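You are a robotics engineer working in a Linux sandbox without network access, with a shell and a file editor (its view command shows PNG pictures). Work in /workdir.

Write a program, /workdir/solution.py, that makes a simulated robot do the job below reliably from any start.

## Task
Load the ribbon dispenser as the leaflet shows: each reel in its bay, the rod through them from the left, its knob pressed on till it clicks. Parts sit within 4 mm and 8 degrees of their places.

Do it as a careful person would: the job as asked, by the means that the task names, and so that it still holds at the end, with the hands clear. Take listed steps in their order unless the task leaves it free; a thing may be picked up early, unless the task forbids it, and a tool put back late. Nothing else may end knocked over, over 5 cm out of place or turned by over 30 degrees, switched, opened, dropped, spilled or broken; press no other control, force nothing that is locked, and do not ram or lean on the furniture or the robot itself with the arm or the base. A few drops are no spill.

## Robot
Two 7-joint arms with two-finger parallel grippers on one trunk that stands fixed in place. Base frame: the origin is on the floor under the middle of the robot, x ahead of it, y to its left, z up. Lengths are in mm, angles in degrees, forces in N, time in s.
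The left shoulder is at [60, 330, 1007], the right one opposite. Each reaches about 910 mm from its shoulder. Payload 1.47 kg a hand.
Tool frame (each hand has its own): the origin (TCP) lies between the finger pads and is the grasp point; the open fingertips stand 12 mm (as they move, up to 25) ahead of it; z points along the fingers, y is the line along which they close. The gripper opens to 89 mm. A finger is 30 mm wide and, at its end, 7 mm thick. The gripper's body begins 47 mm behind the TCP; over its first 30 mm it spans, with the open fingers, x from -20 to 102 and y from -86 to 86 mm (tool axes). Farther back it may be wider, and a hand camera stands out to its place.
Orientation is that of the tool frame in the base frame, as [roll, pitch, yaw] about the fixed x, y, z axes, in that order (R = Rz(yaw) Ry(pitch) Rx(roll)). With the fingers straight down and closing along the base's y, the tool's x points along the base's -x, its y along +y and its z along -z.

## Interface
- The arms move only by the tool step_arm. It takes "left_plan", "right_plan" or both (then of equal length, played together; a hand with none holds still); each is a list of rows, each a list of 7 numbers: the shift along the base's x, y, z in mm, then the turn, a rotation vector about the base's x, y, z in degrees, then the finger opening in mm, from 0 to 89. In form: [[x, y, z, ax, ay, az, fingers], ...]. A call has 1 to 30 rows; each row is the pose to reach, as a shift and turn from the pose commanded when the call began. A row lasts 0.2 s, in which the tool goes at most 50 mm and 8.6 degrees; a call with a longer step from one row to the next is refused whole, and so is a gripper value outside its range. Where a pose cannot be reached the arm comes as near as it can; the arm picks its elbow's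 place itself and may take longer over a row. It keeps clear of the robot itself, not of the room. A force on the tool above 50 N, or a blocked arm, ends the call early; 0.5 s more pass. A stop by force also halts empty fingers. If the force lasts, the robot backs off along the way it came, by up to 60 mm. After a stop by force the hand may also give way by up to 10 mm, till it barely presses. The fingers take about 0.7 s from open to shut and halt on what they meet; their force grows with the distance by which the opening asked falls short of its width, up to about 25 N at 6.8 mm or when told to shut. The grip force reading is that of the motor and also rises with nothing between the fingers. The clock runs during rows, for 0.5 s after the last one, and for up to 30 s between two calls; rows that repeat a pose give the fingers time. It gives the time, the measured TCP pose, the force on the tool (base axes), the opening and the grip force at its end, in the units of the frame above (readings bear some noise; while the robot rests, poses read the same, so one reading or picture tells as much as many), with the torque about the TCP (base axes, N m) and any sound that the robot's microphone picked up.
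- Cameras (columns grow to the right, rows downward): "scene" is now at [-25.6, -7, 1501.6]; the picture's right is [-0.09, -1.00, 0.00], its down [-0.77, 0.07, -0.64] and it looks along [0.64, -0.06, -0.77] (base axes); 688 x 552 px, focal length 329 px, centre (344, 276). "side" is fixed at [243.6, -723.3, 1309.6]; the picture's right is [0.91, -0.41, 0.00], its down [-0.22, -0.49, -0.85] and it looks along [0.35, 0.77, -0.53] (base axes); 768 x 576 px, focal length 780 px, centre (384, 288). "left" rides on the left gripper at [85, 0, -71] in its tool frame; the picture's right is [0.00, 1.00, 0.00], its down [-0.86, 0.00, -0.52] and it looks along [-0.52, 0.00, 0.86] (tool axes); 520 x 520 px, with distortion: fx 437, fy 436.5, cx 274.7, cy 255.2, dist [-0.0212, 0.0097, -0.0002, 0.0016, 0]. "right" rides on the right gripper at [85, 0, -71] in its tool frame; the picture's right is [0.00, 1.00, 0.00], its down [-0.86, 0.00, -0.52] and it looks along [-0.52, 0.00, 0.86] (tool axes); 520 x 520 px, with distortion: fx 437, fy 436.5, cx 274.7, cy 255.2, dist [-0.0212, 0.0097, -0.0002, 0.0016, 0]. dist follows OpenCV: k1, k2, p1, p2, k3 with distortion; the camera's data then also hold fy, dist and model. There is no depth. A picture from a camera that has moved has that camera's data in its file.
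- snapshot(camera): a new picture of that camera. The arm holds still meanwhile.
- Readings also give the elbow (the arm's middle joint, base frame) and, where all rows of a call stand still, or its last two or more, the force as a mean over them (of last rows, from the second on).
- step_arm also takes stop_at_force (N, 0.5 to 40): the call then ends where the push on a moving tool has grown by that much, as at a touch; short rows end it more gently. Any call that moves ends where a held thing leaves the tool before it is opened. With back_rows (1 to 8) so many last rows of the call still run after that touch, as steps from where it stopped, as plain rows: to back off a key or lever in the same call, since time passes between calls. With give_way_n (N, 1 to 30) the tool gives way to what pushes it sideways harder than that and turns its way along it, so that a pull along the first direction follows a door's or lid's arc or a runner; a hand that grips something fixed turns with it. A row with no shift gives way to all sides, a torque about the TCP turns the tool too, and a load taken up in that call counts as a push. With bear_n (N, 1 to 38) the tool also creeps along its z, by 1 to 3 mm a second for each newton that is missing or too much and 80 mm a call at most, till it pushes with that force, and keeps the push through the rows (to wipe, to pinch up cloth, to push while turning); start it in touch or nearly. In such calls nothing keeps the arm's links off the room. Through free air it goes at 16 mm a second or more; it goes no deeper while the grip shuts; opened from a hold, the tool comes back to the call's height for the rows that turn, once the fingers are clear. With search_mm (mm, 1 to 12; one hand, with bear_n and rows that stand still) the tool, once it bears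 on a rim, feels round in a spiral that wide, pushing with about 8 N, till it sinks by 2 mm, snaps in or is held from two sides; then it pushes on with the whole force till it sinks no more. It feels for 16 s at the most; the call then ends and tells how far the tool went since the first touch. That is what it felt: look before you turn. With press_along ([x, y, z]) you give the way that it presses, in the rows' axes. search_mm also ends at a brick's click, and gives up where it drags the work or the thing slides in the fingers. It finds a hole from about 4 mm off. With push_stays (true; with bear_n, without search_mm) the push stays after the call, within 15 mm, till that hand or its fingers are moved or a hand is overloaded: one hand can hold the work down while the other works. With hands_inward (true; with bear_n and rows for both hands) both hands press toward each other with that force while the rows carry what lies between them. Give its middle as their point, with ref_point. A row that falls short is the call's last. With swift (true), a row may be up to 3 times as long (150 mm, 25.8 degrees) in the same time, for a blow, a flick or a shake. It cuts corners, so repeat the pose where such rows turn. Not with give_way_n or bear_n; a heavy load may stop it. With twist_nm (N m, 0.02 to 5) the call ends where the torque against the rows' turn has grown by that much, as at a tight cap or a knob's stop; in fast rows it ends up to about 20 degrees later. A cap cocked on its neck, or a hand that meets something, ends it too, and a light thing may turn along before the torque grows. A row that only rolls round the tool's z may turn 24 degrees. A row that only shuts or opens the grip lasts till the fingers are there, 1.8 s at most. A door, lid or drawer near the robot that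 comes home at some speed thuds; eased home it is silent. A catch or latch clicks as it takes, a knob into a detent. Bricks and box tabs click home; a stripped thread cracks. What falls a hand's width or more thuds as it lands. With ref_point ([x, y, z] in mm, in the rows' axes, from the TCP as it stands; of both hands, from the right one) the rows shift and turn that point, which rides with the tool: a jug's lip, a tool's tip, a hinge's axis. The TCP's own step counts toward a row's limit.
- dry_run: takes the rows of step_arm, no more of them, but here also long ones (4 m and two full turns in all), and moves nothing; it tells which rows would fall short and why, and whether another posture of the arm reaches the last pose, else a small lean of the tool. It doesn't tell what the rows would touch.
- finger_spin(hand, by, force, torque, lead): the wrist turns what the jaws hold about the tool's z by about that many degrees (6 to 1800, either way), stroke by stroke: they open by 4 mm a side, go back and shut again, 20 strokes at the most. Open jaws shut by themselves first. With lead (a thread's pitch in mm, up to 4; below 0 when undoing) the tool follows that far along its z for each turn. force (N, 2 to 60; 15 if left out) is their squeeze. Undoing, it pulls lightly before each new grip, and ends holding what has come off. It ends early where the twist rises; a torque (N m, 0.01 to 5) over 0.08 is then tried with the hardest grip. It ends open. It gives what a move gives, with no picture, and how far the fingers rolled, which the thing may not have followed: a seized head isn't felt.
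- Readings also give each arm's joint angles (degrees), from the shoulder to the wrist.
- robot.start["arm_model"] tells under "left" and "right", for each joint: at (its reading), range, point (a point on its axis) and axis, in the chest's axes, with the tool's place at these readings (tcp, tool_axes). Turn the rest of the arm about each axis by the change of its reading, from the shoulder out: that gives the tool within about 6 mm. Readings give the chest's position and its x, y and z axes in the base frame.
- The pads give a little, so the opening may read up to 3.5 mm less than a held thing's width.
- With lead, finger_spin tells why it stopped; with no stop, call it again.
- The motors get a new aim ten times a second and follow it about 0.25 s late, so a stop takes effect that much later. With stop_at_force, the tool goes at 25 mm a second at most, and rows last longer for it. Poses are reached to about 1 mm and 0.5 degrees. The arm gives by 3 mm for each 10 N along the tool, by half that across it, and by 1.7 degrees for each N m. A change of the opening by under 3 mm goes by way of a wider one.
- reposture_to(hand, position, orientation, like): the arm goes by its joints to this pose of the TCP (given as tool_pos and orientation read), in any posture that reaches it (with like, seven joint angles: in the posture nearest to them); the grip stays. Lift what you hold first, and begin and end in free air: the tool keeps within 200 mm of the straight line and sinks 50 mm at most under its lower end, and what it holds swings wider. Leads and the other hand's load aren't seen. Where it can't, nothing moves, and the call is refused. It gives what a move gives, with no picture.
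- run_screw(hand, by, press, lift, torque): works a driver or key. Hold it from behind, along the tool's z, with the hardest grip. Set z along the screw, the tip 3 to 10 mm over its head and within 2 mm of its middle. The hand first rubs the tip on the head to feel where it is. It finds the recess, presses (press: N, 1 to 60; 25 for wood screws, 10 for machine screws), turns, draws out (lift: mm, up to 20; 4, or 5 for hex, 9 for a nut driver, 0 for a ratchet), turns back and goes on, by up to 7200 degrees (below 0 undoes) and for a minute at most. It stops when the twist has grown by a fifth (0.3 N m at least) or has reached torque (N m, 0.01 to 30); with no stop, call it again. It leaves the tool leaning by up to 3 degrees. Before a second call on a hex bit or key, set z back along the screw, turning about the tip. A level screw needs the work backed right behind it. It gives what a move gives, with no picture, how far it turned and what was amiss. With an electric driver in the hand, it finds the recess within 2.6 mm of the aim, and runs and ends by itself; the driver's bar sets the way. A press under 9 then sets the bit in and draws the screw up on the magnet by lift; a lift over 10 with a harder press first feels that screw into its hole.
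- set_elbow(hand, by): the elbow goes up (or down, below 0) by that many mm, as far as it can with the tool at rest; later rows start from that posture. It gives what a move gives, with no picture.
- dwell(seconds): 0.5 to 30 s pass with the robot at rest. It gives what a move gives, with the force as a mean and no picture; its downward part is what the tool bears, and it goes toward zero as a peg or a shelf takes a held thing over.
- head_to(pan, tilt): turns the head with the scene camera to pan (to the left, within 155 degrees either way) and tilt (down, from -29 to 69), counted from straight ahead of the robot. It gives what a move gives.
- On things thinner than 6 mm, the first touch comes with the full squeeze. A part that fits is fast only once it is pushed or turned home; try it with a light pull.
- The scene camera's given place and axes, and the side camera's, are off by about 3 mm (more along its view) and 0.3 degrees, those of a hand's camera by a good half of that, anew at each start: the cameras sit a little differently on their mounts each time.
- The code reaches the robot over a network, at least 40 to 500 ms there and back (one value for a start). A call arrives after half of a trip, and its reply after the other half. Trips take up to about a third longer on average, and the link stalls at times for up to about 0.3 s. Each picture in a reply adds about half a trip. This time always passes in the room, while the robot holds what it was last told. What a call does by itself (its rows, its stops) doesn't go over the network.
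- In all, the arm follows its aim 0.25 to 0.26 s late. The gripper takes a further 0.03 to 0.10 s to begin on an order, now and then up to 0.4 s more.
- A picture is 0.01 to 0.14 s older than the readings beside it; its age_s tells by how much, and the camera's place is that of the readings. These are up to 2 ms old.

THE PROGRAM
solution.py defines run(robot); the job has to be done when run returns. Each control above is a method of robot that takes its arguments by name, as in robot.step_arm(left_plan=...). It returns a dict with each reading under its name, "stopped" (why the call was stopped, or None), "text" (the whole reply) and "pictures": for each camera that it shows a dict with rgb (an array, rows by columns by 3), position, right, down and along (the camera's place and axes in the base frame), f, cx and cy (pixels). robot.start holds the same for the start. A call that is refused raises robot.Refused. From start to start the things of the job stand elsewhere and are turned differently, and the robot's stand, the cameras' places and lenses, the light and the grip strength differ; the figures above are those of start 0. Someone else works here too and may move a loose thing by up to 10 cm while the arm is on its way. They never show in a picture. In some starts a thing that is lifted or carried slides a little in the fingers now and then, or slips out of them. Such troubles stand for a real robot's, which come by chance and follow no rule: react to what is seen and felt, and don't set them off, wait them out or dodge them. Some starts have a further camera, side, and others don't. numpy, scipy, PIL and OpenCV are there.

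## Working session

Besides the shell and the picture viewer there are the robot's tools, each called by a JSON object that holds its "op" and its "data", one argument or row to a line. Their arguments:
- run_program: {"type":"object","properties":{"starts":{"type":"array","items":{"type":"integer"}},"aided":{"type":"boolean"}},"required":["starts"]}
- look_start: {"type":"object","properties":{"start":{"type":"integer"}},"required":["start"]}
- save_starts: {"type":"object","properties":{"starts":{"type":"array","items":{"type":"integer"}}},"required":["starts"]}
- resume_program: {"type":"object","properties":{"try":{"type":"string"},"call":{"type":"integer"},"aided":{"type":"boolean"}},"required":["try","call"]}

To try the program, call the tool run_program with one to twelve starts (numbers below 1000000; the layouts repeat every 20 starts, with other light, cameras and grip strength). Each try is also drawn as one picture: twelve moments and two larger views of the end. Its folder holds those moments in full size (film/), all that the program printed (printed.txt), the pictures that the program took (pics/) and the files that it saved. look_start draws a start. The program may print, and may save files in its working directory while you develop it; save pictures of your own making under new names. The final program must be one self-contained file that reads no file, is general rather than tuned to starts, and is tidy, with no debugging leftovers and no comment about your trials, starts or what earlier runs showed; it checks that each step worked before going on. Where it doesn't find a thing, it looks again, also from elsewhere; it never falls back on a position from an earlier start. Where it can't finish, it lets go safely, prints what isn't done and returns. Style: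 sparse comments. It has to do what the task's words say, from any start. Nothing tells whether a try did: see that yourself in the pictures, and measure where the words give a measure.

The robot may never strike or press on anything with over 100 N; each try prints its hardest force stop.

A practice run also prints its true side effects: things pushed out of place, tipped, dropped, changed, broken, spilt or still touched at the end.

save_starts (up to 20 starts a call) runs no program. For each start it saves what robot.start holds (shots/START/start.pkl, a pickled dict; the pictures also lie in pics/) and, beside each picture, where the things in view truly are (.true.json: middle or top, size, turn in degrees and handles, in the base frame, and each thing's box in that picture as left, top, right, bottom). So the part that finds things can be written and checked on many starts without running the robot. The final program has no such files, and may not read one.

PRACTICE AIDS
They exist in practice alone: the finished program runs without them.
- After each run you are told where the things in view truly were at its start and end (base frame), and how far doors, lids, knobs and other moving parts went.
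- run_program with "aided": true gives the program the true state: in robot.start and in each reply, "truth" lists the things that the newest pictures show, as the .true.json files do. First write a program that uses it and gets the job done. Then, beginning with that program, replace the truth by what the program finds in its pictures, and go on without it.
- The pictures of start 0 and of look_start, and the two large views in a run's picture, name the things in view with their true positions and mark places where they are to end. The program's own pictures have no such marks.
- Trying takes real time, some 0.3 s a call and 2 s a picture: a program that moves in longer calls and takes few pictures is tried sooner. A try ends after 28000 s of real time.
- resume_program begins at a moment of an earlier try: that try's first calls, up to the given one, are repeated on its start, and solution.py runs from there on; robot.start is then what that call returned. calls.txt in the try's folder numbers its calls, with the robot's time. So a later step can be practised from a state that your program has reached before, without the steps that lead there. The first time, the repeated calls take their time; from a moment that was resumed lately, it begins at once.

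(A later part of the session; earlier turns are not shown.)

View /workdir/v/a.png

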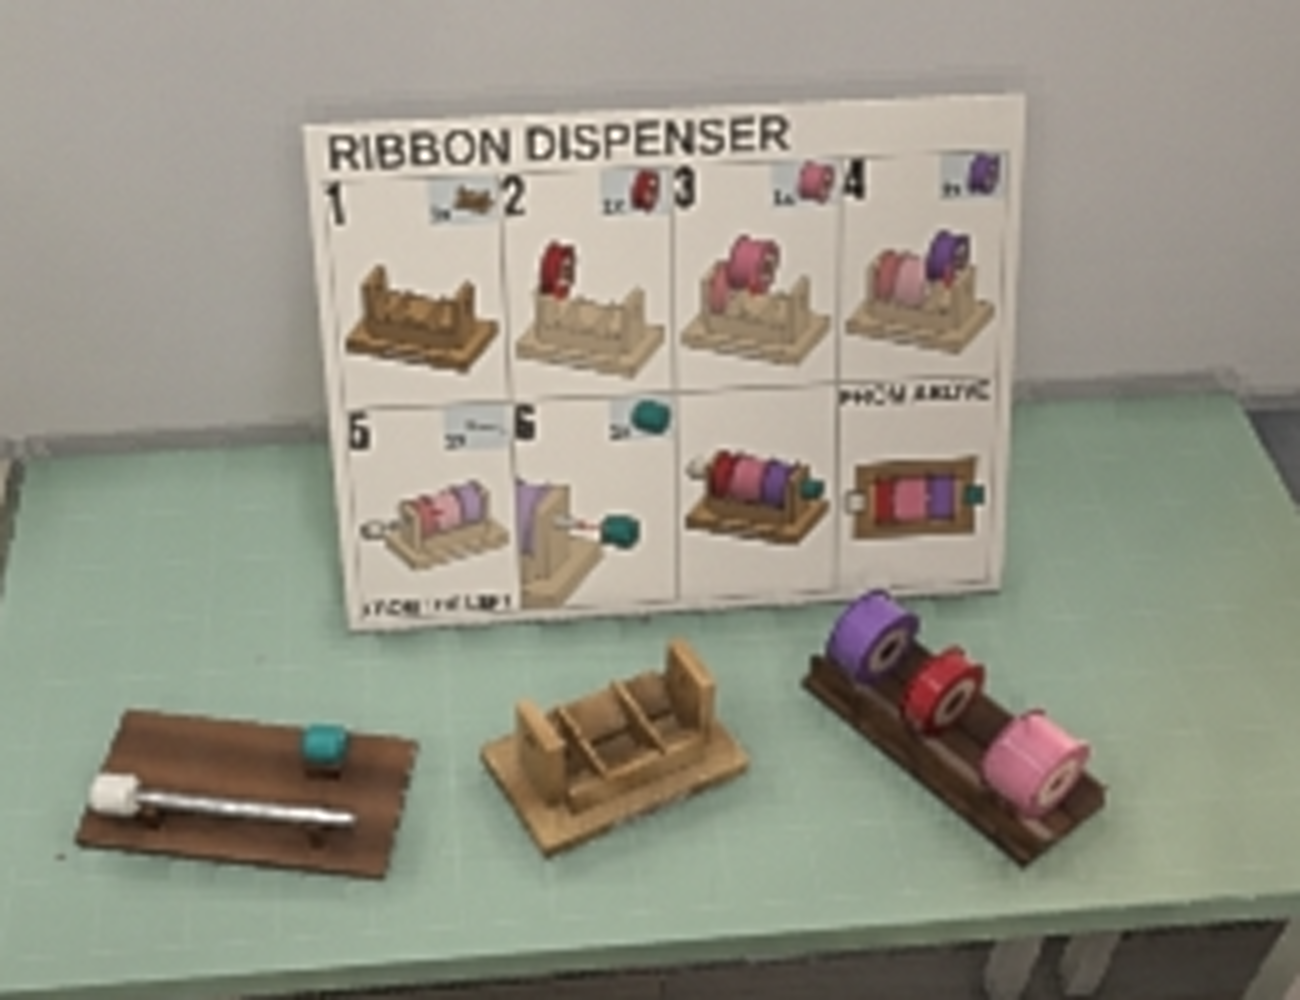

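```bash
cd /workdir; ls . dev v runs; cat dev/u.py; cat dev/base.py
```

```text
.:
dev
pics
runs
shots
solution.py
start0
tab.py
v

dev:
base.py
fit1.py
fit2.py
fit3.py
fit4.py
fitdims.py
p1_geom.py
par1.pkl
par2.pkl
u.py

runs:
002_start7
003_start0
004_start0
005_start0
006_start0

v:
a.png
b.png
c.png
sc0.png
sc1.png
sc2.png
sc3.png
si0.png
si1.png
si2.png
si3.png
import pickle,numpy as np,cv2
from PIL import Image
def load(p): return pickle.load(open(p,'rb'))
def sheet(ims,out,cols=3,scale=1,flip=False):
    ims=[cv2.resize(np.ascontiguousarray(i[::-1,::-1] if flip else i),None,fx=scale,fy=scale,interpolation=cv2.INTER_CUBIC) for i in ims]
    h=max(i.shape[0] for i in ims);w=max(i.shape[1] for i in ims)
    rows=(len(ims)+cols-1)//cols
    S=np.zeros((h*rows,w*cols,3),np.uint8)
    for k,i in enumerate(ims): S[h*(k//cols):h*(k//cols)+i.shape[0],w*(k%cols):w*(k%cols)+i.shape[1]]=i
    Image.fromarray(S).save(out)
def proj(p,P):
    P=np.asarray(P,float);d=P-p['position']
    z=d@p['along'];x=d@p['right']/z;y=d@p['down']/z
    if 'dist' in p:
        k1,k2,p1,p2,k3=p['dist'];r2=x*x+y*y;g=1+k1*r2+k2*r2*r2+k3*r2**3
        x,y=x*g+2*p1*x*y+p2*(r2+2*x*x),y*g+p1*(r2+2*y*y)+2*p2*x*y
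    return np.stack([p['cx']+p['f']*x,p['cy']+p.get('fy',p['f'])*y],-1)
def ray(p,uv):
    K=np.array([[p['f'],0,p['cx']],[0,p.get('fy',p['f']),p['cy']],[0,0,1]])
    n=cv2.undistortPoints(np.array(uv,float).reshape(-1,1,2),K,np.array(p.get('dist',np.zeros(5)),float)).reshape(-1,2)
    d=n[:,:1]*p['right']+n[:,1:]*p['down']+p['along']
    return d/np.linalg.norm(d,axis=1,keepdims=True)
def tri(obs):
    A=np.zeros((3,3));b=np.zeros(3)
    for p,uv in obs:
        d=ray(p,[uv])[0];M=np.eye(3)-np.outer(d,d);A+=M;b+=M@p['position']
    X=np.linalg.solve(A,b)
    return X,[np.round(proj(p,X)-uv,1).tolist() for p,uv in obs]
import numpy as np, pickle, cv2
from scipy.spatial.transform import Rotation as Rot
np.set_printoptions(suppress=True, linewidth=200, precision=2)

LOG = open('log.txt', 'w')
def rv(v): return Rot.from_rotvec(v, degrees=True).as_matrix()
def log(R): return Rot.from_matrix(R).as_rotvec(degrees=True)
def rz(a): return rv([0, 0, a])
DOWN = np.diag([1., -1, -1])
def tool(yaw, tilt=0, roll=0):
    # camera towards yaw; tilt > 0 raises the camera side
    return rz(yaw) @ rv([roll, 0, 0]) @ rv([0, -tilt, 0]) @ DOWN

class Arm:
    def __init__(s, bot, h):
        s.b = bot; s.h = h; s.gap = 89.
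        m = bot.r.start['arm_model'][h]
        s.m = m; s.chest = np.array(bot.r.start['chest position'])
        s.range = np.array(m['range'])
    def pose(s):
        L = s.b.last
        return np.array(L[s.h + '_tool_pos']), Rot.from_euler('xyz', L[s.h + '_orientation'], degrees=True).as_matrix()
    def q(s): return np.array(s.b.last[s.h + '_joint angles'])
    def fk(s, q):
        m = s.m; R = np.eye(3); t = s.chest.copy(); pts = []; axs = []
        for a, p, d in zip(np.array(m['axis']), np.array(m['point']), np.array(q) - m['at']):
            pts.append(R @ p + t); axs.append(R @ a)
            Q = rv(a / np.linalg.norm(a) * d)
            t = t + R @ (p - Q @ p); R = R @ Q
        return R @ m['tcp'] + t, R @ np.array(m['tool_axes']).T, np.array(pts), np.array(axs)
    def ik(s, p, R, j3=0):
        sg = 1 if s.h == 'right' else -1
        sh = s.chest + s.m['point'][0]
        az = np.degrees(np.arctan2(p[1] - sh[1], p[0] - sh[0]))
        yaw = np.degrees(np.arctan2(R[1, 0], R[0, 0]))
        q = np.array([sg * az, 25, j3, 100, 0, 55, sg * ((az - yaw + 180) % 360 - 180)])
        free = [0, 1, 3, 4, 5, 6]
        for _ in range(60):
            p1, R1, pts, axs = s.fk(q)
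            e = np.r_[p - p1, 200 * np.radians(log(R @ R1.T))]
            if np.linalg.norm(e) < .3: break
            J = np.c_[np.cross(axs, p1 - pts), 200 * axs].T[:, free]
            d = np.degrees(np.linalg.solve(J.T @ J + 100 * np.eye(6), J.T @ e))
            q[free] += d * min(1, 15 / np.abs(d).max())
        q[6] = (q[6] + 180) % 360 - 180
        return q, np.linalg.norm(e)
    def path(s, p, R, v=45, w=8):
        p0, R0 = s.pose()
        yaw = lambda M: np.degrees(np.arctan2(-M[0, 1], M[1, 1])) + 180
        y0, y1 = yaw(R0), yaw(R)
        dy = (y1 - y0 + 180) % 360 - 180
        sg = 1 if s.h == 'right' else -1
        if np.linalg.norm(log(R @ R0.T)) > 20 or np.linalg.norm(p - p0) > 60:
            q0 = s.q(); q1, _ = s.ik(p, R)
            want = sg * ((q1[0] - q0[0] - q0[2]) - (q1[6] - q0[6]))
            dy += 360 * np.round((want - dy) / 360)
        T0, T1 = rz(-y0) @ R0, rz(-y1) @ R
        dt = log(T1 @ T0.T)
        n = int(max(1, np.ceil(np.linalg.norm(p - p0) / v), np.ceil(np.hypot(dy, np.linalg.norm(dt)) / w)))
        return [(p0 + (p - p0) * t, rz(y0 + dy * t) @ rv(dt * t) @ T0) for t in np.arange(1, n + 1) / n]
    def rows(s, path):
        p0, R0 = s.pose()
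        return [[float(x) for x in (*(p - p0), *log(R @ R0.T), s.gap)] for p, R in path]
    def move(s, p=None, R=None, gap=None, v=45, w=8, hold=2, quiet=False, **kw):
        p0, R0 = s.pose()
        p = p0 if p is None else np.array(p, float)
        R = R0 if R is None else R
        if gap is not None: s.gap = gap
        path = s.path(p, R, v, w)
        while path:
            part, path = path[:20], path[20:]
            part += [part[-1]] * hold
            s.b.last = s.b.r.step_arm(**{s.h + '_plan': s.rows(part)}, **kw)
            if s.b.last['stopped']: break
        s.show(p, R)
        return s.b.last
    def fine(s, p, R, tol=.5):
        s.move(p, R)
        for i in range(5):
            p1, R1 = s.pose(); e = np.array(p) - p1; a = log(R @ R1.T)
            if abs(e).max() < tol and abs(a).max() < .2: break
            s.b.last = s.b.r.step_arm(**{s.h + '_plan': [[*map(float, e * .7), *map(float, a * .7), s.gap]]})
        s.show(np.array(p), R)
    def show(s, p=None, R=None):
        p1, R1 = s.pose(); L = s.b.last; h = s.h
        if p is None: p, R = p1, R1
        print(f"{L['time_s']} {h} to", np.round(p, 1), 'err', np.round(p1 - p, 1), np.round(log(R1 @ R.T), 1),
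              'F', L.get(h + '_mean force', L[h + '_ft_force']), 'M', L[h + '_moment'], 'gap', L[h + '_finger_gap'], L[h + '_gripper_force'], 'J', np.round(s.q()).astype(int).tolist(), L['stopped'] or '',
              {k: v for k, v in L.items() if k not in s.b.r.start and 'joints allow' not in k and 'mean' not in k} or '', file=LOG, flush=True)
    def home(s, p, R):
        q, e = s.ik(np.array(p, float), R)
        s.b.last = s.b.r.reposture_to(hand=s.h, position=[float(x) for x in p], orientation=Rot.from_matrix(R).as_euler('xyz', degrees=True).tolist(), like=q.tolist())
        print('home', q, e); s.show(np.array(p, float), R)
    def view(s, target, R, dist, name):
        cam = np.array([85., 0, -71]); al = np.array([-0.5174, 0, 0.8557])
        s.move(np.asarray(target) - R @ (cam + al * dist), R)
        return s.b.snap(s.h, name)

class Bot:
    def __init__(s, robot):
        s.r = robot; s.last = robot.start
        s.truth = robot.start.get('truth')
        s.L = Arm(s, 'left'); s.R = Arm(s, 'right')
    def snap(s, cam, name):
        before = s.last
        s.last = s.r.dwell(seconds=.5)
        r = s.r.snapshot(camera=cam)
        p = r['pictures'][cam]; s.truth = r.get('truth')
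        pickle.dump({'pic': p, 'cam': cam, 'truth': r.get('truth'), 'before': {k: v for k, v in before.items() if k not in ('pictures', 'truth')}, 'read': {k: v for k, v in s.last.items() if k not in ('pictures', 'truth')}}, open(f'{name}.pkl', 'wb'))
        return r
    def T(s, name, size=None):
        t = [t for t in s.truth if t['name'] == name and (size is None or t['size'][2] == size)][0]
        return np.array(t['centre']), t['yaw']
```

```bash
cd /workdir; cat dev/p1_geom.py; cat dev/fitdims.py; cat tab.py; python tab.py
```

```text
import cv2
import numpy as np
from scipy.spatial import ConvexHull
from scipy.spatial.transform import Rotation

X, Y, Z = np.eye(3)


def turn(v):
    return Rotation.from_rotvec(v, degrees=True).as_matrix()


def angles(R):
    return Rotation.from_matrix(R).as_rotvec(degrees=True)


def wrap(a):
    return (a + 180) % 360 - 180


def unit(v):
    return v / (np.linalg.norm(v, axis=-1, keepdims=True) + 1e-9)


def heading(v):
    return np.degrees(np.arctan2(v[1], v[0]))


def swing(a, b):
    """The least rotation that takes direction a to direction b."""
    n = np.cross(a, b)
    return turn(unit(n) * np.degrees(np.arctan2(np.linalg.norm(n), a @ b)))


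class Pose:
    def __init__(self, p=(0, 0, 0), R=np.eye(3)):
        self.p, self.R = np.array(p, float), np.array(R, float)

    def __matmul__(self, other):
        if isinstance(other, Pose):
            return Pose(self @ other.p, self.R @ other.R)
        return np.asarray(other, float) @ self.R.T + self.p

    def __add__(self, shift):
        return Pose(self.p + shift, self.R)

    def inv(self):
        return Pose(-self.p @ self.R, self.R.T)

    @property
    def axis(self):
        return self.R[:, 0]

    @property
    def yaw(self):
        return heading(self.axis)


def flat(p, yaw):
    return Pose(p, turn(yaw * Z))


class Shape:
    """Convex solids, with points along the edges that a camera can see on them."""

    def __init__(self, step=2.0):
        self.step = step
        self.solids, self.cones, self.skin = [], [], []
        self.points, self.tangents = np.zeros((0, 3)), np.zeros((0, 3))
        self.corners = np.zeros((0, 3))

    def add(self, points, tangents):
        self.points = np.r_[self.points, points]
        self.tangents = np.r_[self.tangents, np.broadcast_to(tangents, points.shape)]

    def spread(self, a, b):
        n = max(1, int(np.linalg.norm(b - a) / self.step + 0.3))
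        return a + np.outer((np.arange(n) + 0.5) / n, b - a)

    def line(self, a, b):
        a, b = np.array(a, float), np.array(b, float)
        self.add(self.spread(a, b), unit(b - a))

    def ring(self, x, r, z=0.0, n=None):
        n = n or int(6.3 * r / self.step) + 6
        t = np.arange(n) * 2 * np.pi / n
        c, s = np.cos(t), np.sin(t)
        return np.c_[np.full(n, x), r * c, z + r * s], np.c_[0 * t, -s, c]

    def solid(self, corners):
        self.solids.append(np.unique(ConvexHull(corners).equations.round(5), axis=0))
        self.corners = np.r_[self.corners, corners]

    def prism(self, x0, x1, outline, edges=True):
        a, b = (np.c_[np.full(len(outline), x), outline] for x in (x0, x1))
        self.solid(np.r_[a, b])
        for i in range(len(outline) if edges else 0):
            self.line(a[i - 1], a[i])
            self.line(b[i - 1], b[i])
            self.line(a[i], b[i])

    def box(self, x0, x1, y0, y1, z0, z1, edges=True):
        self.prism(x0, x1, [(y0, z0), (y1, z0), (y1, z1), (y0, z1)], edges)

    def lathe(self, profile, rings):
        self.solid(np.vstack([self.ring(x, r, n=20)[0] for x, r in profile]))
        self.cones += list(zip(profile, profile[1:]))
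        for i in rings:
            self.add(*self.ring(*profile[i]))

    def edges(self, eye):
        """Fixed edges, and the outlines of round surfaces as seen from eye."""
        points, tangents = [self.points], [self.tangents]
        for (x0, r0), (x1, r1) in self.cones:
            c = (r0 + (eye[0] - x0) * (r1 - r0) / (x1 - x0)) / (np.hypot(eye[1], eye[2]) + 1e-9)
            if abs(c) < 1:
                for t in np.arctan2(eye[2], eye[1]) + np.array([-1, 1]) * np.arccos(c):
                    out = np.array([0, np.cos(t), np.sin(t)])
                    a, b = x0 * X + r0 * out, x1 * X + r1 * out
                    points.append(self.spread(a, b))
                    tangents.append(np.broadcast_to(unit(b - a), points[-1].shape))
        return np.vstack(points), np.vstack(tangents)

    def hides(self, eye, points, grow=-0.25):
        hidden = np.zeros(len(points), bool)
        for planes in self.solids:
            start = planes[:, :3] @ eye + planes[:, 3] - grow
            rate = (points - eye) @ planes[:, :3].T + 1e-9
            t = -start / rate
            enter = np.where(rate < 0, t, 0).max(1)
            leave = np.where(rate > 0, t, 1).min(1)
            hidden |= enter < leave
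        return hidden
import sys; sys.path.insert(0,'dev')
from u import *
from p1_geom import *
np.set_printoptions(suppress=True,linewidth=200,precision=2)
def feat(rgb):
    f=np.log(rgb.astype(np.float32)+20); l=f.mean(2)
    return cv2.GaussianBlur(np.dstack([l,2*(f[...,0]-f[...,1]),1.5*(f[...,2]-(f[...,0]+f[...,1])/2)]),(0,0),.6)
class V:
    def __init__(s,f):
        d=load(f); s.pic=p=d['pic']; s.cam=d['cam']; s.F=feat(p['rgb']); s.name=f
        R=np.c_[p['right'],p['down'],p['along']]; U,_,W=np.linalg.svd(R); s.given=Pose(p['position'],U@W); r=d['read']; s.tool=Pose(r[s.cam+'_tool_pos'],Rotation.from_euler('xyz',r[s.cam+'_orientation'],degrees=True).as_matrix()); s.given.p-={'left':np.array([.3,-1.1,.6]),'right':np.array([-.35,.62,-.62])}[s.cam]
    def px(s,C,P):
        q=C.inv()@P; p=dict(s.pic,position=np.zeros(3),right=X,down=Y,along=Z); return proj(p,q)
def search(v,uv,n,L):
    d=np.arange(-L-1,L+1.01,.5); t=np.c_[-n[:,1],n[:,0]]
    prof=0
    for k in(-1.5,0,1.5):
        m=(uv[:,None]+d[None,:,None]*n[:,None]+k*t[:,None]).astype(np.float32)
        prof=prof+cv2.remap(v.F,m[...,0],m[...,1],cv2.INTER_CUBIC,borderMode=cv2.BORDER_REPLICATE)/3
    g=np.linalg.norm(prof[:,2:]-prof[:,:-2],axis=2); d=d[1:-1]
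    pk=(g[:,1:-1]>=g[:,:-2])&(g[:,1:-1]>g[:,2:])
    sc=np.where(pk,g[:,1:-1]*np.exp(-.5*(d[1:-1]/(L*.6))**2),0); i=sc.argmax(1)+1; r=np.arange(len(i))
    a,b,c=g[r,i-1],g[r,i],g[r,i+1]
    off=d[i]+.5*np.clip(.5*(a-c)/(a-2*b+c-1e-9),-.5,.5)
    return off,np.where(sc.max(1)>0,b,0)
from scipy.optimize import least_squares
def solve(views,build,par,free,sched=(8,5,3,3,2,2),out=None,fixn=None):
    # build(par) -> list of (shape,pose)
    par=dict(par)
    def cam(v,P): return v.given@Pose([P[v.cam+k] for k in 'xyz'],turn([P[v.cam+k] for k in 'abc']))+np.array([P.get(v.cam+k,0) for k in 'XYZ'])
    for L in sched:
        obs=[]
        bodies=build(par)
        for v in views:
            C=cam(v,par)
            for bi,(sh,T) in enumerate(bodies):
                P,Tn=sh.edges(T.inv()@C.p); W=T@P
                ok=np.ones(len(P),bool)
                for s2,T2 in bodies: ok&=~s2.hides(T2.inv()@C.p,T2.inv()@W)
                uv=v.px(C,W); t=v.px(C,T@(P+Tn*.1))-uv; n=unit(np.c_[-t[:,1],t[:,0]])
                ok&=(uv.min(1)>5)&(uv.max(1)<515)&~((uv[:,1]>320)&(abs(uv[:,0]-275)>140))&(W[:,2]>741)
                idx=np.flatnonzero(ok)
                if len(idx)==0: continue
                off,st=search(v,uv[idx],n[idx],L); k=st>.025
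                obs.append((v,bi,idx[k],(uv[idx]+off[:,None]*n[idx])[k],n[idx][k],np.sqrt(np.minimum(st[k]/.1,1)),P))
        names=list(free); x0=np.array([par[k] for k in names])
        def res(x):
            P=dict(par,**dict(zip(names,x))); B=build(P); r=[]
            for v,bi,idx,m,n,w,P0 in obs:
                C=cam(v,P); sh,T=B[bi]; Q=sh.edges(T.inv()@C.p)[0]
                if len(Q)!=len(P0) or abs(Q-P0).max()>4: Q=P0
                r.append(w*((v.px(C,T@Q[idx])-m)*n).sum(1))
            return np.concatenate(r+[(x-x0)*.3])
        s=least_squares(res,x0,loss='cauchy',f_scale=L/5,max_nfev=5,x_scale=1.,diff_step=None)
        par.update(zip(names,s.x)); print(L,len(s.fun),np.median(abs(s.fun)).round(3))
    print({k:round(float(par[k]),2) for k in names})
    if out:
        ims=[];B=build(par)
        for v,bi,idx,m,n,w,P0 in obs:
            if not hasattr(v,'im'): v.im=cv2.resize(v.pic['rgb'],None,fx=3,fy=3,interpolation=cv2.INTER_CUBIC); v.uv=[]
            uv=v.px(cam(v,par),B[bi][1]@P0[idx]); v.uv.append(uv)
            for q in uv: cv2.circle(v.im,tuple(np.round(q*3+1).astype(int).tolist()),1,(0,0,255),-1)
        for v in views:
            c=(np.vstack(v.uv).min(0)+np.vstack(v.uv).max(0))*1.5; a=np.clip(c-out[1]//2,0,1560-out[1]).astype(int)
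            ims.append(v.im[a[1]:a[1]+out[1],a[0]:a[0]+out[1]]); del v.im
        sheet(ims[:out[2]*2],out[0],out[2])
    return par
class Fixed(Shape):
    # sample counts stay the same while sizes are being fitted
    counts={}
    def __init__(s,key,step=2.): super().__init__(step); s.key=key; s.i=0
    def spread(s,a,b):
        if s.i is None: n=max(2,int(round(np.linalg.norm(b-a)/12))*4)
        else:
            s.i+=1; n=s.counts.setdefault((s.key,s.i),max(1,int(np.linalg.norm(b-a)/s.step)))
        return a+np.outer((np.arange(n)+.5)/n,b-a)
    def ring(s,x,r,z=0.,n=None):
        s.i+=1; return super().ring(x,r,z,n or s.counts.setdefault((s.key,s.i),int(6.3*r/s.step)+6))
    def edges(s,eye): s.i=None; return super().edges(eye)
CAM={h+k:0. for h in('left','right') for k in 'xyzabc'}
import json,pickle,glob,sys
for s in range(20):
    st=pickle.load(open(f'shots/{s}/start.pkl','rb'))
    T={}
    for f in glob.glob(f'shots/{s}/pics/*.true.json'):
        for t in json.load(open(f))['things']:
            T[(t['name'],tuple(t['centre']))]=t
    print('START',s,list(st['pictures']),st['left_tool_pos'],st['right_tool_pos'],st['chest position'],st['head pan, tilt'])
    for k in sorted(T):
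        t=T[k]
        if any(w in t['name'] for w in ['ribbon','rod','cradle','reel']):
            print('   ',t['name'],t['centre'],t['size'],t['yaw'],t['tilt'],t['foot_top_z'])
    print('    other',sorted({k[0] for k in T if not any(w in k[0] for w in ['ribbon','rod','cradle','reel'])}))
START 0 ['scene', 'right', 'left', 'side'] [453.8, 90.7, 1051.7] [385.8, -254.9, 1085.8] [0.1, -0.1, 1007.1] [-5.3, 50.4]
    dispenser rod [549.0, 133.0, 766.0] [22.0, 22.0, 150.0] -70.0 90 [755.0, 777.0]
    ribbon dispenser stand [578.0, -90.0, 774.0] [136.0, 84.0, 68.0] -67.0 0 [740.0, 808.0]
    rod knob [592.0, 78.0, 764.0] [22.0, 22.0, 24.0] 75.0 90 [753.0, 775.0]
    rod rest [575.0, 123.0, 753.0] [180.0, 100.0, 26.0] -103.0 0 [740.0, 766.0]
    satin ribbon reel [531.0, -323.0, 777.0] [54.0, 54.0, 34.0] -146.0 90 [750.0, 804.0]
    satin ribbon reel [588.0, -284.0, 777.0] [54.0, 54.0, 18.0] -146.0 90 [750.0, 804.0]
    satin ribbon reel [635.0, -252.0, 777.0] [54.0, 54.0, 26.0] -146.0 90 [750.0, 804.0]
    spool cradle [578.0, -291.0, 752.0] [180.0, 72.0, 24.0] 34.0 0 [740.0, 764.0]
    other ['letter peg', 'letter rack']
START 1 ['scene', 'right', 'left', 'side'] [432.4, 165.2, 1028.0] [431.9, -166.9, 1075.3] [-0.2, 0.1, 1007.0] [-1.4, 51.4]
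    dispenser rod [476.0, 249.0, 766.0] [22.0, 22.0, 150.0] -60.0 90 [755.0, 777.0]
    ribbon dispenser stand [538.0, 12.0, 774.0] [136.0, 84.0, 68.0] 77.0 0 [740.0, 808.0]
    rod knob [528.0, 202.0, 764.0] [22.0, 22.0, 24.0] 85.0 90 [753.0, 775.0]
    rod rest [504.0, 244.0, 753.0] [180.0, 100.0, 26.0] -93.0 0 [740.0, 766.0]
    satin ribbon reel [468.0, -303.0, 777.0] [54.0, 54.0, 34.0] -169.0 90 [750.0, 804.0]
    satin ribbon reel [536.0, -290.0, 777.0] [54.0, 54.0, 18.0] -169.0 90 [750.0, 804.0]
    satin ribbon reel [592.0, -279.0, 777.0] [54.0, 54.0, 26.0] -169.0 90 [750.0, 804.0]
    spool cradle [524.0, -292.0, 752.0] [180.0, 72.0, 24.0] 11.0 0 [740.0, 764.0]
    other ['leaflet', 'letter peg', 'letter rack']
START 2 ['scene', 'right', 'left', 'side'] [463.7, 231.0, 992.4] [354.6, -601.3, 1039.7] [-0.1, -0.1, 1007.0] [1.2, 40.2]
    dispenser rod [555.0, 210.0, 766.0] [22.0, 22.0, 150.0] -67.0 90 [755.0, 777.0]
    ribbon dispenser stand [617.0, 5.0, 774.0] [136.0, 84.0, 68.0] -74.0 0 [740.0, 808.0]
    rod knob [600.0, 156.0, 764.0] [22.0, 22.0, 24.0] 78.0 90 [753.0, 775.0]
    rod rest [582.0, 201.0, 753.0] [180.0, 100.0, 26.0] -100.0 0 [740.0, 766.0]
    satin ribbon reel [533.0, -239.0, 777.0] [54.0, 54.0, 34.0] 157.0 90 [750.0, 804.0]
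    satin ribbon reel [596.0, -266.0, 777.0] [54.0, 54.0, 18.0] 157.0 90 [750.0, 804.0]
    satin ribbon reel [648.0, -289.0, 777.0] [54.0, 54.0, 26.0] 157.0 90 [750.0, 804.0]
    other ['letter peg', 'letter rack']
START 3 ['scene', 'right', 'left', 'side'] [328.4, 627.1, 1016.5] [424.0, -185.7, 1056.2] [-0.3, 0.2, 1007.1] [-2.3, 35.6]
    dispenser rod [667.0, 273.0, 766.0] [22.0, 22.0, 150.0] -35.0 90 [755.0, 777.0]
    ribbon dispenser stand [702.0, 37.0, 774.0] [136.0, 84.0, 68.0] 73.0 0 [740.0, 808.0]
    rod knob [734.0, 252.0, 764.0] [22.0, 22.0, 24.0] 110.0 90 [753.0, 775.0]
    satin ribbon reel [610.0, -148.0, 777.0] [54.0, 54.0, 34.0] -180.0 90 [750.0, 804.0]
    satin ribbon reel [679.0, -148.0, 777.0] [54.0, 54.0, 18.0] -180.0 90 [750.0, 804.0]
    satin ribbon reel [736.0, -148.0, 777.0] [54.0, 54.0, 26.0] -180.0 90 [750.0, 804.0]
    spool cradle [667.0, -148.0, 752.0] [180.0, 72.0, 24.0] 0.0 0 [740.0, 764.0]
    other ['handle rest', 'letter peg', 'letter rack', 'peg holder', 'stamp handle']
START 4 ['scene', 'right', 'left', 'side'] [428.7, 174.5, 1069.9] [338.9, -617.7, 1015.5] [0.1, -0.1, 1007.0] [-9.5, 55.2]
    dispenser rod [622.0, 261.0, 766.0] [22.0, 22.0, 150.0] -67.0 90 [755.0, 777.0]
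    ribbon dispenser stand [637.0, -80.0, 774.0] [136.0, 84.0, 68.0] -31.0 0 [740.0, 808.0]
    rod knob [668.0, 208.0, 764.0] [22.0, 22.0, 24.0] 77.0 90 [753.0, 775.0]
    rod rest [649.0, 253.0, 753.0] [180.0, 100.0, 26.0] -100.0 0 [740.0, 766.0]
    satin ribbon reel [563.0, -261.0, 777.0] [54.0, 54.0, 34.0] 176.0 90 [750.0, 804.0]
    satin ribbon reel [632.0, -266.0, 777.0] [54.0, 54.0, 18.0] 176.0 90 [750.0, 804.0]
    satin ribbon reel [689.0, -269.0, 777.0] [54.0, 54.0, 26.0] 176.0 90 [750.0, 804.0]
    other ['letter peg']
START 5 ['scene', 'right', 'left', 'side'] [449.2, 111.4, 990.8] [290.8, -657.3, 1055.7] [0.1, -0.0, 1006.9] [3.1, 45.9]
    dispenser rod [593.0, 96.0, 766.0] [22.0, 22.0, 150.0] -46.0 90 [755.0, 777.0]
    ribbon dispenser stand [628.0, -166.0, 774.0] [136.0, 84.0, 68.0] -122.0 0 [740.0, 808.0]
    rod knob [655.0, 63.0, 764.0] [22.0, 22.0, 24.0] 99.0 90 [753.0, 775.0]
    rod rest [621.0, 98.0, 753.0] [180.0, 100.0, 26.0] -78.0 0 [740.0, 766.0]
    satin ribbon reel [583.0, -305.0, 777.0] [54.0, 54.0, 34.0] -180.0 90 [750.0, 804.0]
    satin ribbon reel [652.0, -305.0, 777.0] [54.0, 54.0, 18.0] -180.0 90 [750.0, 804.0]
    satin ribbon reel [709.0, -305.0, 777.0] [54.0, 54.0, 26.0] -180.0 90 [750.0, 804.0]
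    other ['letter peg', 'letter rack']
START 6 ['scene', 'right', 'left', 'side'] [440.4, 142.6, 1025.5] [343.2, -613.3, 1087.7] [-0.1, -0.1, 1006.8] [12.6, 52.2]
    dispenser rod [601.0, 211.0, 766.0] [22.0, 22.0, 150.0] -73.0 90 [755.0, 777.0]
    ribbon dispenser stand [639.0, -53.0, 774.0] [136.0, 84.0, 68.0] 54.0 0 [740.0, 808.0]
    rod knob [641.0, 153.0, 764.0] [22.0, 22.0, 24.0] 72.0 90 [753.0, 775.0]
    rod rest [627.0, 200.0, 753.0] [180.0, 100.0, 26.0] -106.0 0 [740.0, 766.0]
    satin ribbon reel [569.0, -224.0, 777.0] [54.0, 54.0, 34.0] -169.0 90 [750.0, 804.0]
    satin ribbon reel [636.0, -210.0, 777.0] [54.0, 54.0, 18.0] -169.0 90 [750.0, 804.0]
    satin ribbon reel [692.0, -199.0, 777.0] [54.0, 54.0, 26.0] -169.0 90 [750.0, 804.0]
    other ['letter peg', 'letter rack']
START 7 ['scene', 'right', 'left', 'side'] [438.9, 146.7, 1037.3] [399.5, -233.7, 1034.9] [-0.0, 0.1, 1007.1] [-5.6, 47.1]
    dispenser rod [488.0, 196.0, 766.0] [22.0, 22.0, 150.0] -73.0 90 [755.0, 777.0]
    ribbon dispenser stand [550.0, -21.0, 774.0] [136.0, 84.0, 68.0] -172.0 0 [740.0, 808.0]
    rod knob [528.0, 138.0, 764.0] [22.0, 22.0, 24.0] 71.0 90 [753.0, 775.0]
    rod rest [514.0, 184.0, 753.0] [180.0, 100.0, 26.0] -106.0 0 [740.0, 766.0]
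    satin ribbon reel [481.0, -321.0, 777.0] [54.0, 54.0, 34.0] -179.0 90 [750.0, 804.0]
    satin ribbon reel [550.0, -319.0, 777.0] [54.0, 54.0, 18.0] -179.0 90 [750.0, 804.0]
    satin ribbon reel [607.0, -318.0, 777.0] [54.0, 54.0, 26.0] -179.0 90 [750.0, 804.0]
    spool cradle [538.0, -320.0, 752.0] [180.0, 72.0, 24.0] 1.0 0 [740.0, 764.0]
    other ['leaflet', 'letter peg', 'letter rack']
START 8 ['scene', 'right', 'left', 'side'] [425.2, 183.0, 1056.0] [339.5, -617.1, 1006.8] [0.1, -0.1, 1007.0] [-7.8, 53.1]
    dispenser rod [602.0, 211.0, 766.0] [22.0, 22.0, 150.0] -70.0 90 [755.0, 777.0]
    ribbon dispenser stand [612.0, -64.0, 774.0] [136.0, 84.0, 68.0] 166.0 0 [740.0, 808.0]
    rod knob [645.0, 156.0, 764.0] [22.0, 22.0, 24.0] 75.0 90 [753.0, 775.0]
    rod rest [628.0, 202.0, 753.0] [180.0, 100.0, 26.0] -102.0 0 [740.0, 766.0]
    satin ribbon reel [628.0, -235.0, 777.0] [54.0, 54.0, 34.0] 174.0 90 [750.0, 804.0]
    satin ribbon reel [697.0, -242.0, 777.0] [54.0, 54.0, 18.0] 174.0 90 [750.0, 804.0]
    satin ribbon reel [754.0, -248.0, 777.0] [54.0, 54.0, 26.0] 174.0 90 [750.0, 804.0]
    other ['letter peg', 'letter rack']
START 9 ['scene', 'right', 'left', 'side'] [441.6, 138.3, 1021.8] [428.9, -173.6, 1037.8] [0.0, -0.2, 1007.0] [3.6, 51.5]
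    dispenser rod [577.0, 221.0, 766.0] [22.0, 22.0, 150.0] -55.0 90 [755.0, 777.0]
    ribbon dispenser stand [596.0, -70.0, 774.0] [136.0, 84.0, 68.0] -5.0 0 [740.0, 808.0]
    rod knob [633.0, 178.0, 764.0] [22.0, 22.0, 24.0] 89.0 90 [753.0, 775.0]
    rod rest [606.0, 218.0, 753.0] [180.0, 100.0, 26.0] -88.0 0 [740.0, 766.0]
    satin ribbon reel [531.0, -248.0, 777.0] [54.0, 54.0, 34.0] -176.0 90 [750.0, 804.0]
    satin ribbon reel [600.0, -243.0, 777.0] [54.0, 54.0, 18.0] -176.0 90 [750.0, 804.0]
    satin ribbon reel [657.0, -239.0, 777.0] [54.0, 54.0, 26.0] -176.0 90 [750.0, 804.0]
    spool cradle [588.0, -244.0, 752.0] [180.0, 72.0, 24.0] 4.0 0 [740.0, 764.0]
    other ['leaflet', 'letter peg', 'letter rack']
START 10 ['scene', 'right', 'left', 'side'] [377.4, 573.9, 1075.5] [325.8, -629.1, 1003.4] [-0.1, -0.0, 1007.0] [0.3, 36.1]
    dispenser rod [663.0, 158.0, 766.0] [22.0, 22.0, 150.0] -47.0 90 [755.0, 777.0]
    ribbon dispenser stand [695.0, -80.0, 774.0] [136.0, 84.0, 68.0] 13.0 0 [740.0, 808.0]
    rod knob [724.0, 124.0, 764.0] [22.0, 22.0, 24.0] 98.0 90 [753.0, 775.0]
    satin ribbon reel [631.0, -287.0, 777.0] [54.0, 54.0, 34.0] -172.0 90 [750.0, 804.0]
    satin ribbon reel [699.0, -277.0, 777.0] [54.0, 54.0, 18.0] -172.0 90 [750.0, 804.0]
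    satin ribbon reel [756.0, -270.0, 777.0] [54.0, 54.0, 26.0] -172.0 90 [750.0, 804.0]
    other ['letter peg', 'letter rack', 'peg holder', 'stamp handle']
START 11 ['scene', 'right', 'left', 'side'] [381.1, 90.2, 1088.0] [292.6, -656.2, 1072.8] [0.1, -0.1, 1007.0] [-6.5, 52.4]
    dispenser rod [558.0, 178.0, 766.0] [22.0, 22.0, 150.0] -56.0 90 [755.0, 777.0]
    ribbon dispenser stand [575.0, -163.0, 774.0] [136.0, 84.0, 68.0] -32.0 0 [740.0, 808.0]
    rod knob [613.0, 134.0, 764.0] [22.0, 22.0, 24.0] 89.0 90 [753.0, 775.0]
    rod rest [586.0, 175.0, 753.0] [180.0, 100.0, 26.0] -89.0 0 [740.0, 766.0]
    satin ribbon reel [516.0, -338.0, 777.0] [54.0, 54.0, 34.0] 175.0 90 [750.0, 804.0]
    satin ribbon reel [585.0, -344.0, 777.0] [54.0, 54.0, 18.0] 175.0 90 [750.0, 804.0]
    satin ribbon reel [642.0, -349.0, 777.0] [54.0, 54.0, 26.0] 175.0 90 [750.0, 804.0]
    other []
START 12 ['scene', 'right', 'left', 'side'] [375.7, 110.8, 1078.9] [550.4, -325.0, 1034.4] [0.3, 0.0, 1007.0] [-3.1, 52.1]
    dispenser rod [634.0, 132.0, 766.0] [22.0, 22.0, 150.0] -44.0 90 [755.0, 777.0]
    ribbon dispenser stand [585.0, -148.0, 774.0] [136.0, 84.0, 68.0] -56.0 0 [740.0, 808.0]
    rod knob [697.0, 101.0, 764.0] [22.0, 22.0, 24.0] 101.0 90 [753.0, 775.0]
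    rod rest [662.0, 135.0, 753.0] [180.0, 100.0, 26.0] -76.0 0 [740.0, 766.0]
    satin ribbon reel [580.0, -342.0, 777.0] [54.0, 54.0, 34.0] 156.0 90 [750.0, 804.0]
    satin ribbon reel [643.0, -370.0, 777.0] [54.0, 54.0, 18.0] 156.0 90 [750.0, 804.0]
    satin ribbon reel [696.0, -393.0, 777.0] [54.0, 54.0, 26.0] 156.0 90 [750.0, 804.0]
    spool cradle [632.0, -365.0, 752.0] [180.0, 72.0, 24.0] -24.0 0 [740.0, 764.0]
    other ['leaflet', 'letter peg']
START 13 ['scene', 'right', 'left', 'side'] [469.6, 644.0, 996.2] [400.8, -231.5, 1073.8] [0.0, 0.0, 1007.0] [-2.2, 51.5]
    dispenser rod [603.0, 193.0, 766.0] [22.0, 22.0, 150.0] -66.0 90 [755.0, 777.0]
    ribbon dispenser stand [621.0, -88.0, 774.0] [136.0, 84.0, 68.0] -155.0 0 [740.0, 808.0]
    rod knob [650.0, 140.0, 764.0] [22.0, 22.0, 24.0] 79.0 90 [753.0, 775.0]
    satin ribbon reel [577.0, -282.0, 777.0] [54.0, 54.0, 34.0] -173.0 90 [750.0, 804.0]
    satin ribbon reel [645.0, -273.0, 777.0] [54.0, 54.0, 18.0] -173.0 90 [750.0, 804.0]
    satin ribbon reel [702.0, -266.0, 777.0] [54.0, 54.0, 26.0] -173.0 90 [750.0, 804.0]
    other ['handle rest', 'letter peg', 'letter rack', 'peg holder', 'stamp handle']
START 14 ['scene', 'right', 'left', 'side'] [384.7, 74.3, 1064.3] [318.1, -636.3, 1056.1] [-0.2, -0.1, 1007.0] [4.1, 54.0]
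    dispenser rod [613.0, 206.0, 766.0] [22.0, 22.0, 150.0] -73.0 90 [755.0, 777.0]
    ribbon dispenser stand [600.0, -90.0, 774.0] [136.0, 84.0, 68.0] 111.0 0 [740.0, 808.0]
    rod knob [653.0, 149.0, 764.0] [22.0, 22.0, 24.0] 72.0 90 [753.0, 775.0]
    rod rest [639.0, 195.0, 753.0] [180.0, 100.0, 26.0] -105.0 0 [740.0, 766.0]
    satin ribbon reel [560.0, -348.0, 777.0] [54.0, 54.0, 34.0] -173.0 90 [750.0, 804.0]
    satin ribbon reel [628.0, -339.0, 777.0] [54.0, 54.0, 18.0] -173.0 90 [750.0, 804.0]
    satin ribbon reel [685.0, -332.0, 777.0] [54.0, 54.0, 26.0] -173.0 90 [750.0, 804.0]
    other []
START 15 ['scene', 'right', 'left', 'side'] [459.2, 56.4, 1018.1] [390.8, -247.9, 1057.9] [0.0, -0.0, 1006.9] [1.0, 38.9]
    dispenser rod [534.0, 192.0, 766.0] [22.0, 22.0, 150.0] -74.0 90 [755.0, 777.0]
    ribbon dispenser stand [592.0, -157.0, 774.0] [136.0, 84.0, 68.0] 121.0 0 [740.0, 808.0]
    rod knob [572.0, 134.0, 764.0] [22.0, 22.0, 24.0] 70.0 90 [753.0, 775.0]
    rod rest [559.0, 180.0, 753.0] [180.0, 100.0, 26.0] -107.0 0 [740.0, 766.0]
    satin ribbon reel [530.0, -342.0, 777.0] [54.0, 54.0, 34.0] -169.0 90 [750.0, 804.0]
    satin ribbon reel [598.0, -328.0, 777.0] [54.0, 54.0, 18.0] -169.0 90 [750.0, 804.0]
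    satin ribbon reel [654.0, -317.0, 777.0] [54.0, 54.0, 26.0] -169.0 90 [750.0, 804.0]
    spool cradle [586.0, -330.0, 752.0] [180.0, 72.0, 24.0] 11.0 0 [740.0, 764.0]
    other ['leaflet', 'letter peg']
START 16 ['scene', 'right', 'left', 'side'] [448.0, 670.2, 1014.1] [344.7, -611.6, 1063.4] [0.0, 0.1, 1006.8] [-6.2, 40.8]
    dispenser rod [658.0, 244.0, 766.0] [22.0, 22.0, 150.0] -61.0 90 [755.0, 777.0]
    ribbon dispenser stand [677.0, -28.0, 774.0] [136.0, 84.0, 68.0] -53.0 0 [740.0, 808.0]
    rod knob [709.0, 196.0, 764.0] [22.0, 22.0, 24.0] 84.0 90 [753.0, 775.0]
    satin ribbon reel [620.0, -301.0, 777.0] [54.0, 54.0, 34.0] -158.0 90 [750.0, 804.0]
    satin ribbon reel [684.0, -276.0, 777.0] [54.0, 54.0, 18.0] -158.0 90 [750.0, 804.0]
    satin ribbon reel [737.0, -255.0, 777.0] [54.0, 54.0, 26.0] -158.0 90 [750.0, 804.0]
    other ['handle rest', 'letter peg', 'letter rack', 'peg holder', 'stamp handle']
START 17 ['scene', 'right', 'left', 'side'] [444.6, 129.0, 1012.4] [412.3, -210.5, 1039.9] [-0.0, 0.1, 1006.9] [-11.1, 41.0]
    dispenser rod [549.0, 189.0, 766.0] [22.0, 22.0, 150.0] -55.0 90 [755.0, 777.0]
    ribbon dispenser stand [574.0, -118.0, 774.0] [136.0, 84.0, 68.0] -44.0 0 [740.0, 808.0]
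    rod knob [604.0, 147.0, 764.0] [22.0, 22.0, 24.0] 90.0 90 [753.0, 775.0]
    rod rest [577.0, 187.0, 753.0] [180.0, 100.0, 26.0] -88.0 0 [740.0, 766.0]
    satin ribbon reel [524.0, -307.0, 777.0] [54.0, 54.0, 34.0] 149.0 90 [750.0, 804.0]
    satin ribbon reel [583.0, -342.0, 777.0] [54.0, 54.0, 18.0] 149.0 90 [750.0, 804.0]
    satin ribbon reel [632.0, -372.0, 777.0] [54.0, 54.0, 26.0] 149.0 90 [750.0, 804.0]
    spool cradle [573.0, -336.0, 752.0] [180.0, 72.0, 24.0] -31.0 0 [740.0, 764.0]
    other ['leaflet', 'letter peg', 'letter rack']
START 18 ['scene', 'right', 'left', 'side'] [438.8, 147.0, 1062.9] [350.0, -606.3, 1050.3] [0.0, 0.0, 1007.0] [-7.9, 51.3]
    dispenser rod [605.0, 190.0, 766.0] [22.0, 22.0, 150.0] -62.0 90 [755.0, 777.0]
    ribbon dispenser stand [671.0, 1.0, 774.0] [136.0, 84.0, 68.0] -18.0 0 [740.0, 808.0]
    rod knob [655.0, 141.0, 764.0] [22.0, 22.0, 24.0] 83.0 90 [753.0, 775.0]
    rod rest [633.0, 184.0, 753.0] [180.0, 100.0, 26.0] -95.0 0 [740.0, 766.0]
    satin ribbon reel [630.0, -254.0, 777.0] [54.0, 54.0, 34.0] -156.0 90 [750.0, 804.0]
    satin ribbon reel [694.0, -227.0, 777.0] [54.0, 54.0, 18.0] -156.0 90 [750.0, 804.0]
    satin ribbon reel [746.0, -204.0, 777.0] [54.0, 54.0, 26.0] -156.0 90 [750.0, 804.0]
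    other []
START 19 ['scene', 'right', 'left', 'side'] [423.9, 186.2, 1010.3] [409.7, -215.3, 1072.9] [-0.1, -0.1, 1007.1] [9.4, 57.6]
    dispenser rod [730.0, 205.0, 766.0] [22.0, 22.0, 150.0] -70.0 90 [755.0, 777.0]
    ribbon dispenser stand [699.0, -42.0, 774.0] [136.0, 84.0, 68.0] -136.0 0 [740.0, 808.0]
    rod knob [772.0, 149.0, 764.0] [22.0, 22.0, 24.0] 74.0 90 [753.0, 775.0]
    rod rest [756.0, 195.0, 753.0] [180.0, 100.0, 26.0] -103.0 0 [740.0, 766.0]
    satin ribbon reel [681.0, -220.0, 777.0] [54.0, 54.0, 34.0] -180.0 90 [750.0, 804.0]
    satin ribbon reel [750.0, -219.0, 777.0] [54.0, 54.0, 18.0] -180.0 90 [750.0, 804.0]
    satin ribbon reel [807.0, -219.0, 777.0] [54.0, 54.0, 26.0] -180.0 90 [750.0, 804.0]
    other ['letter peg']
```

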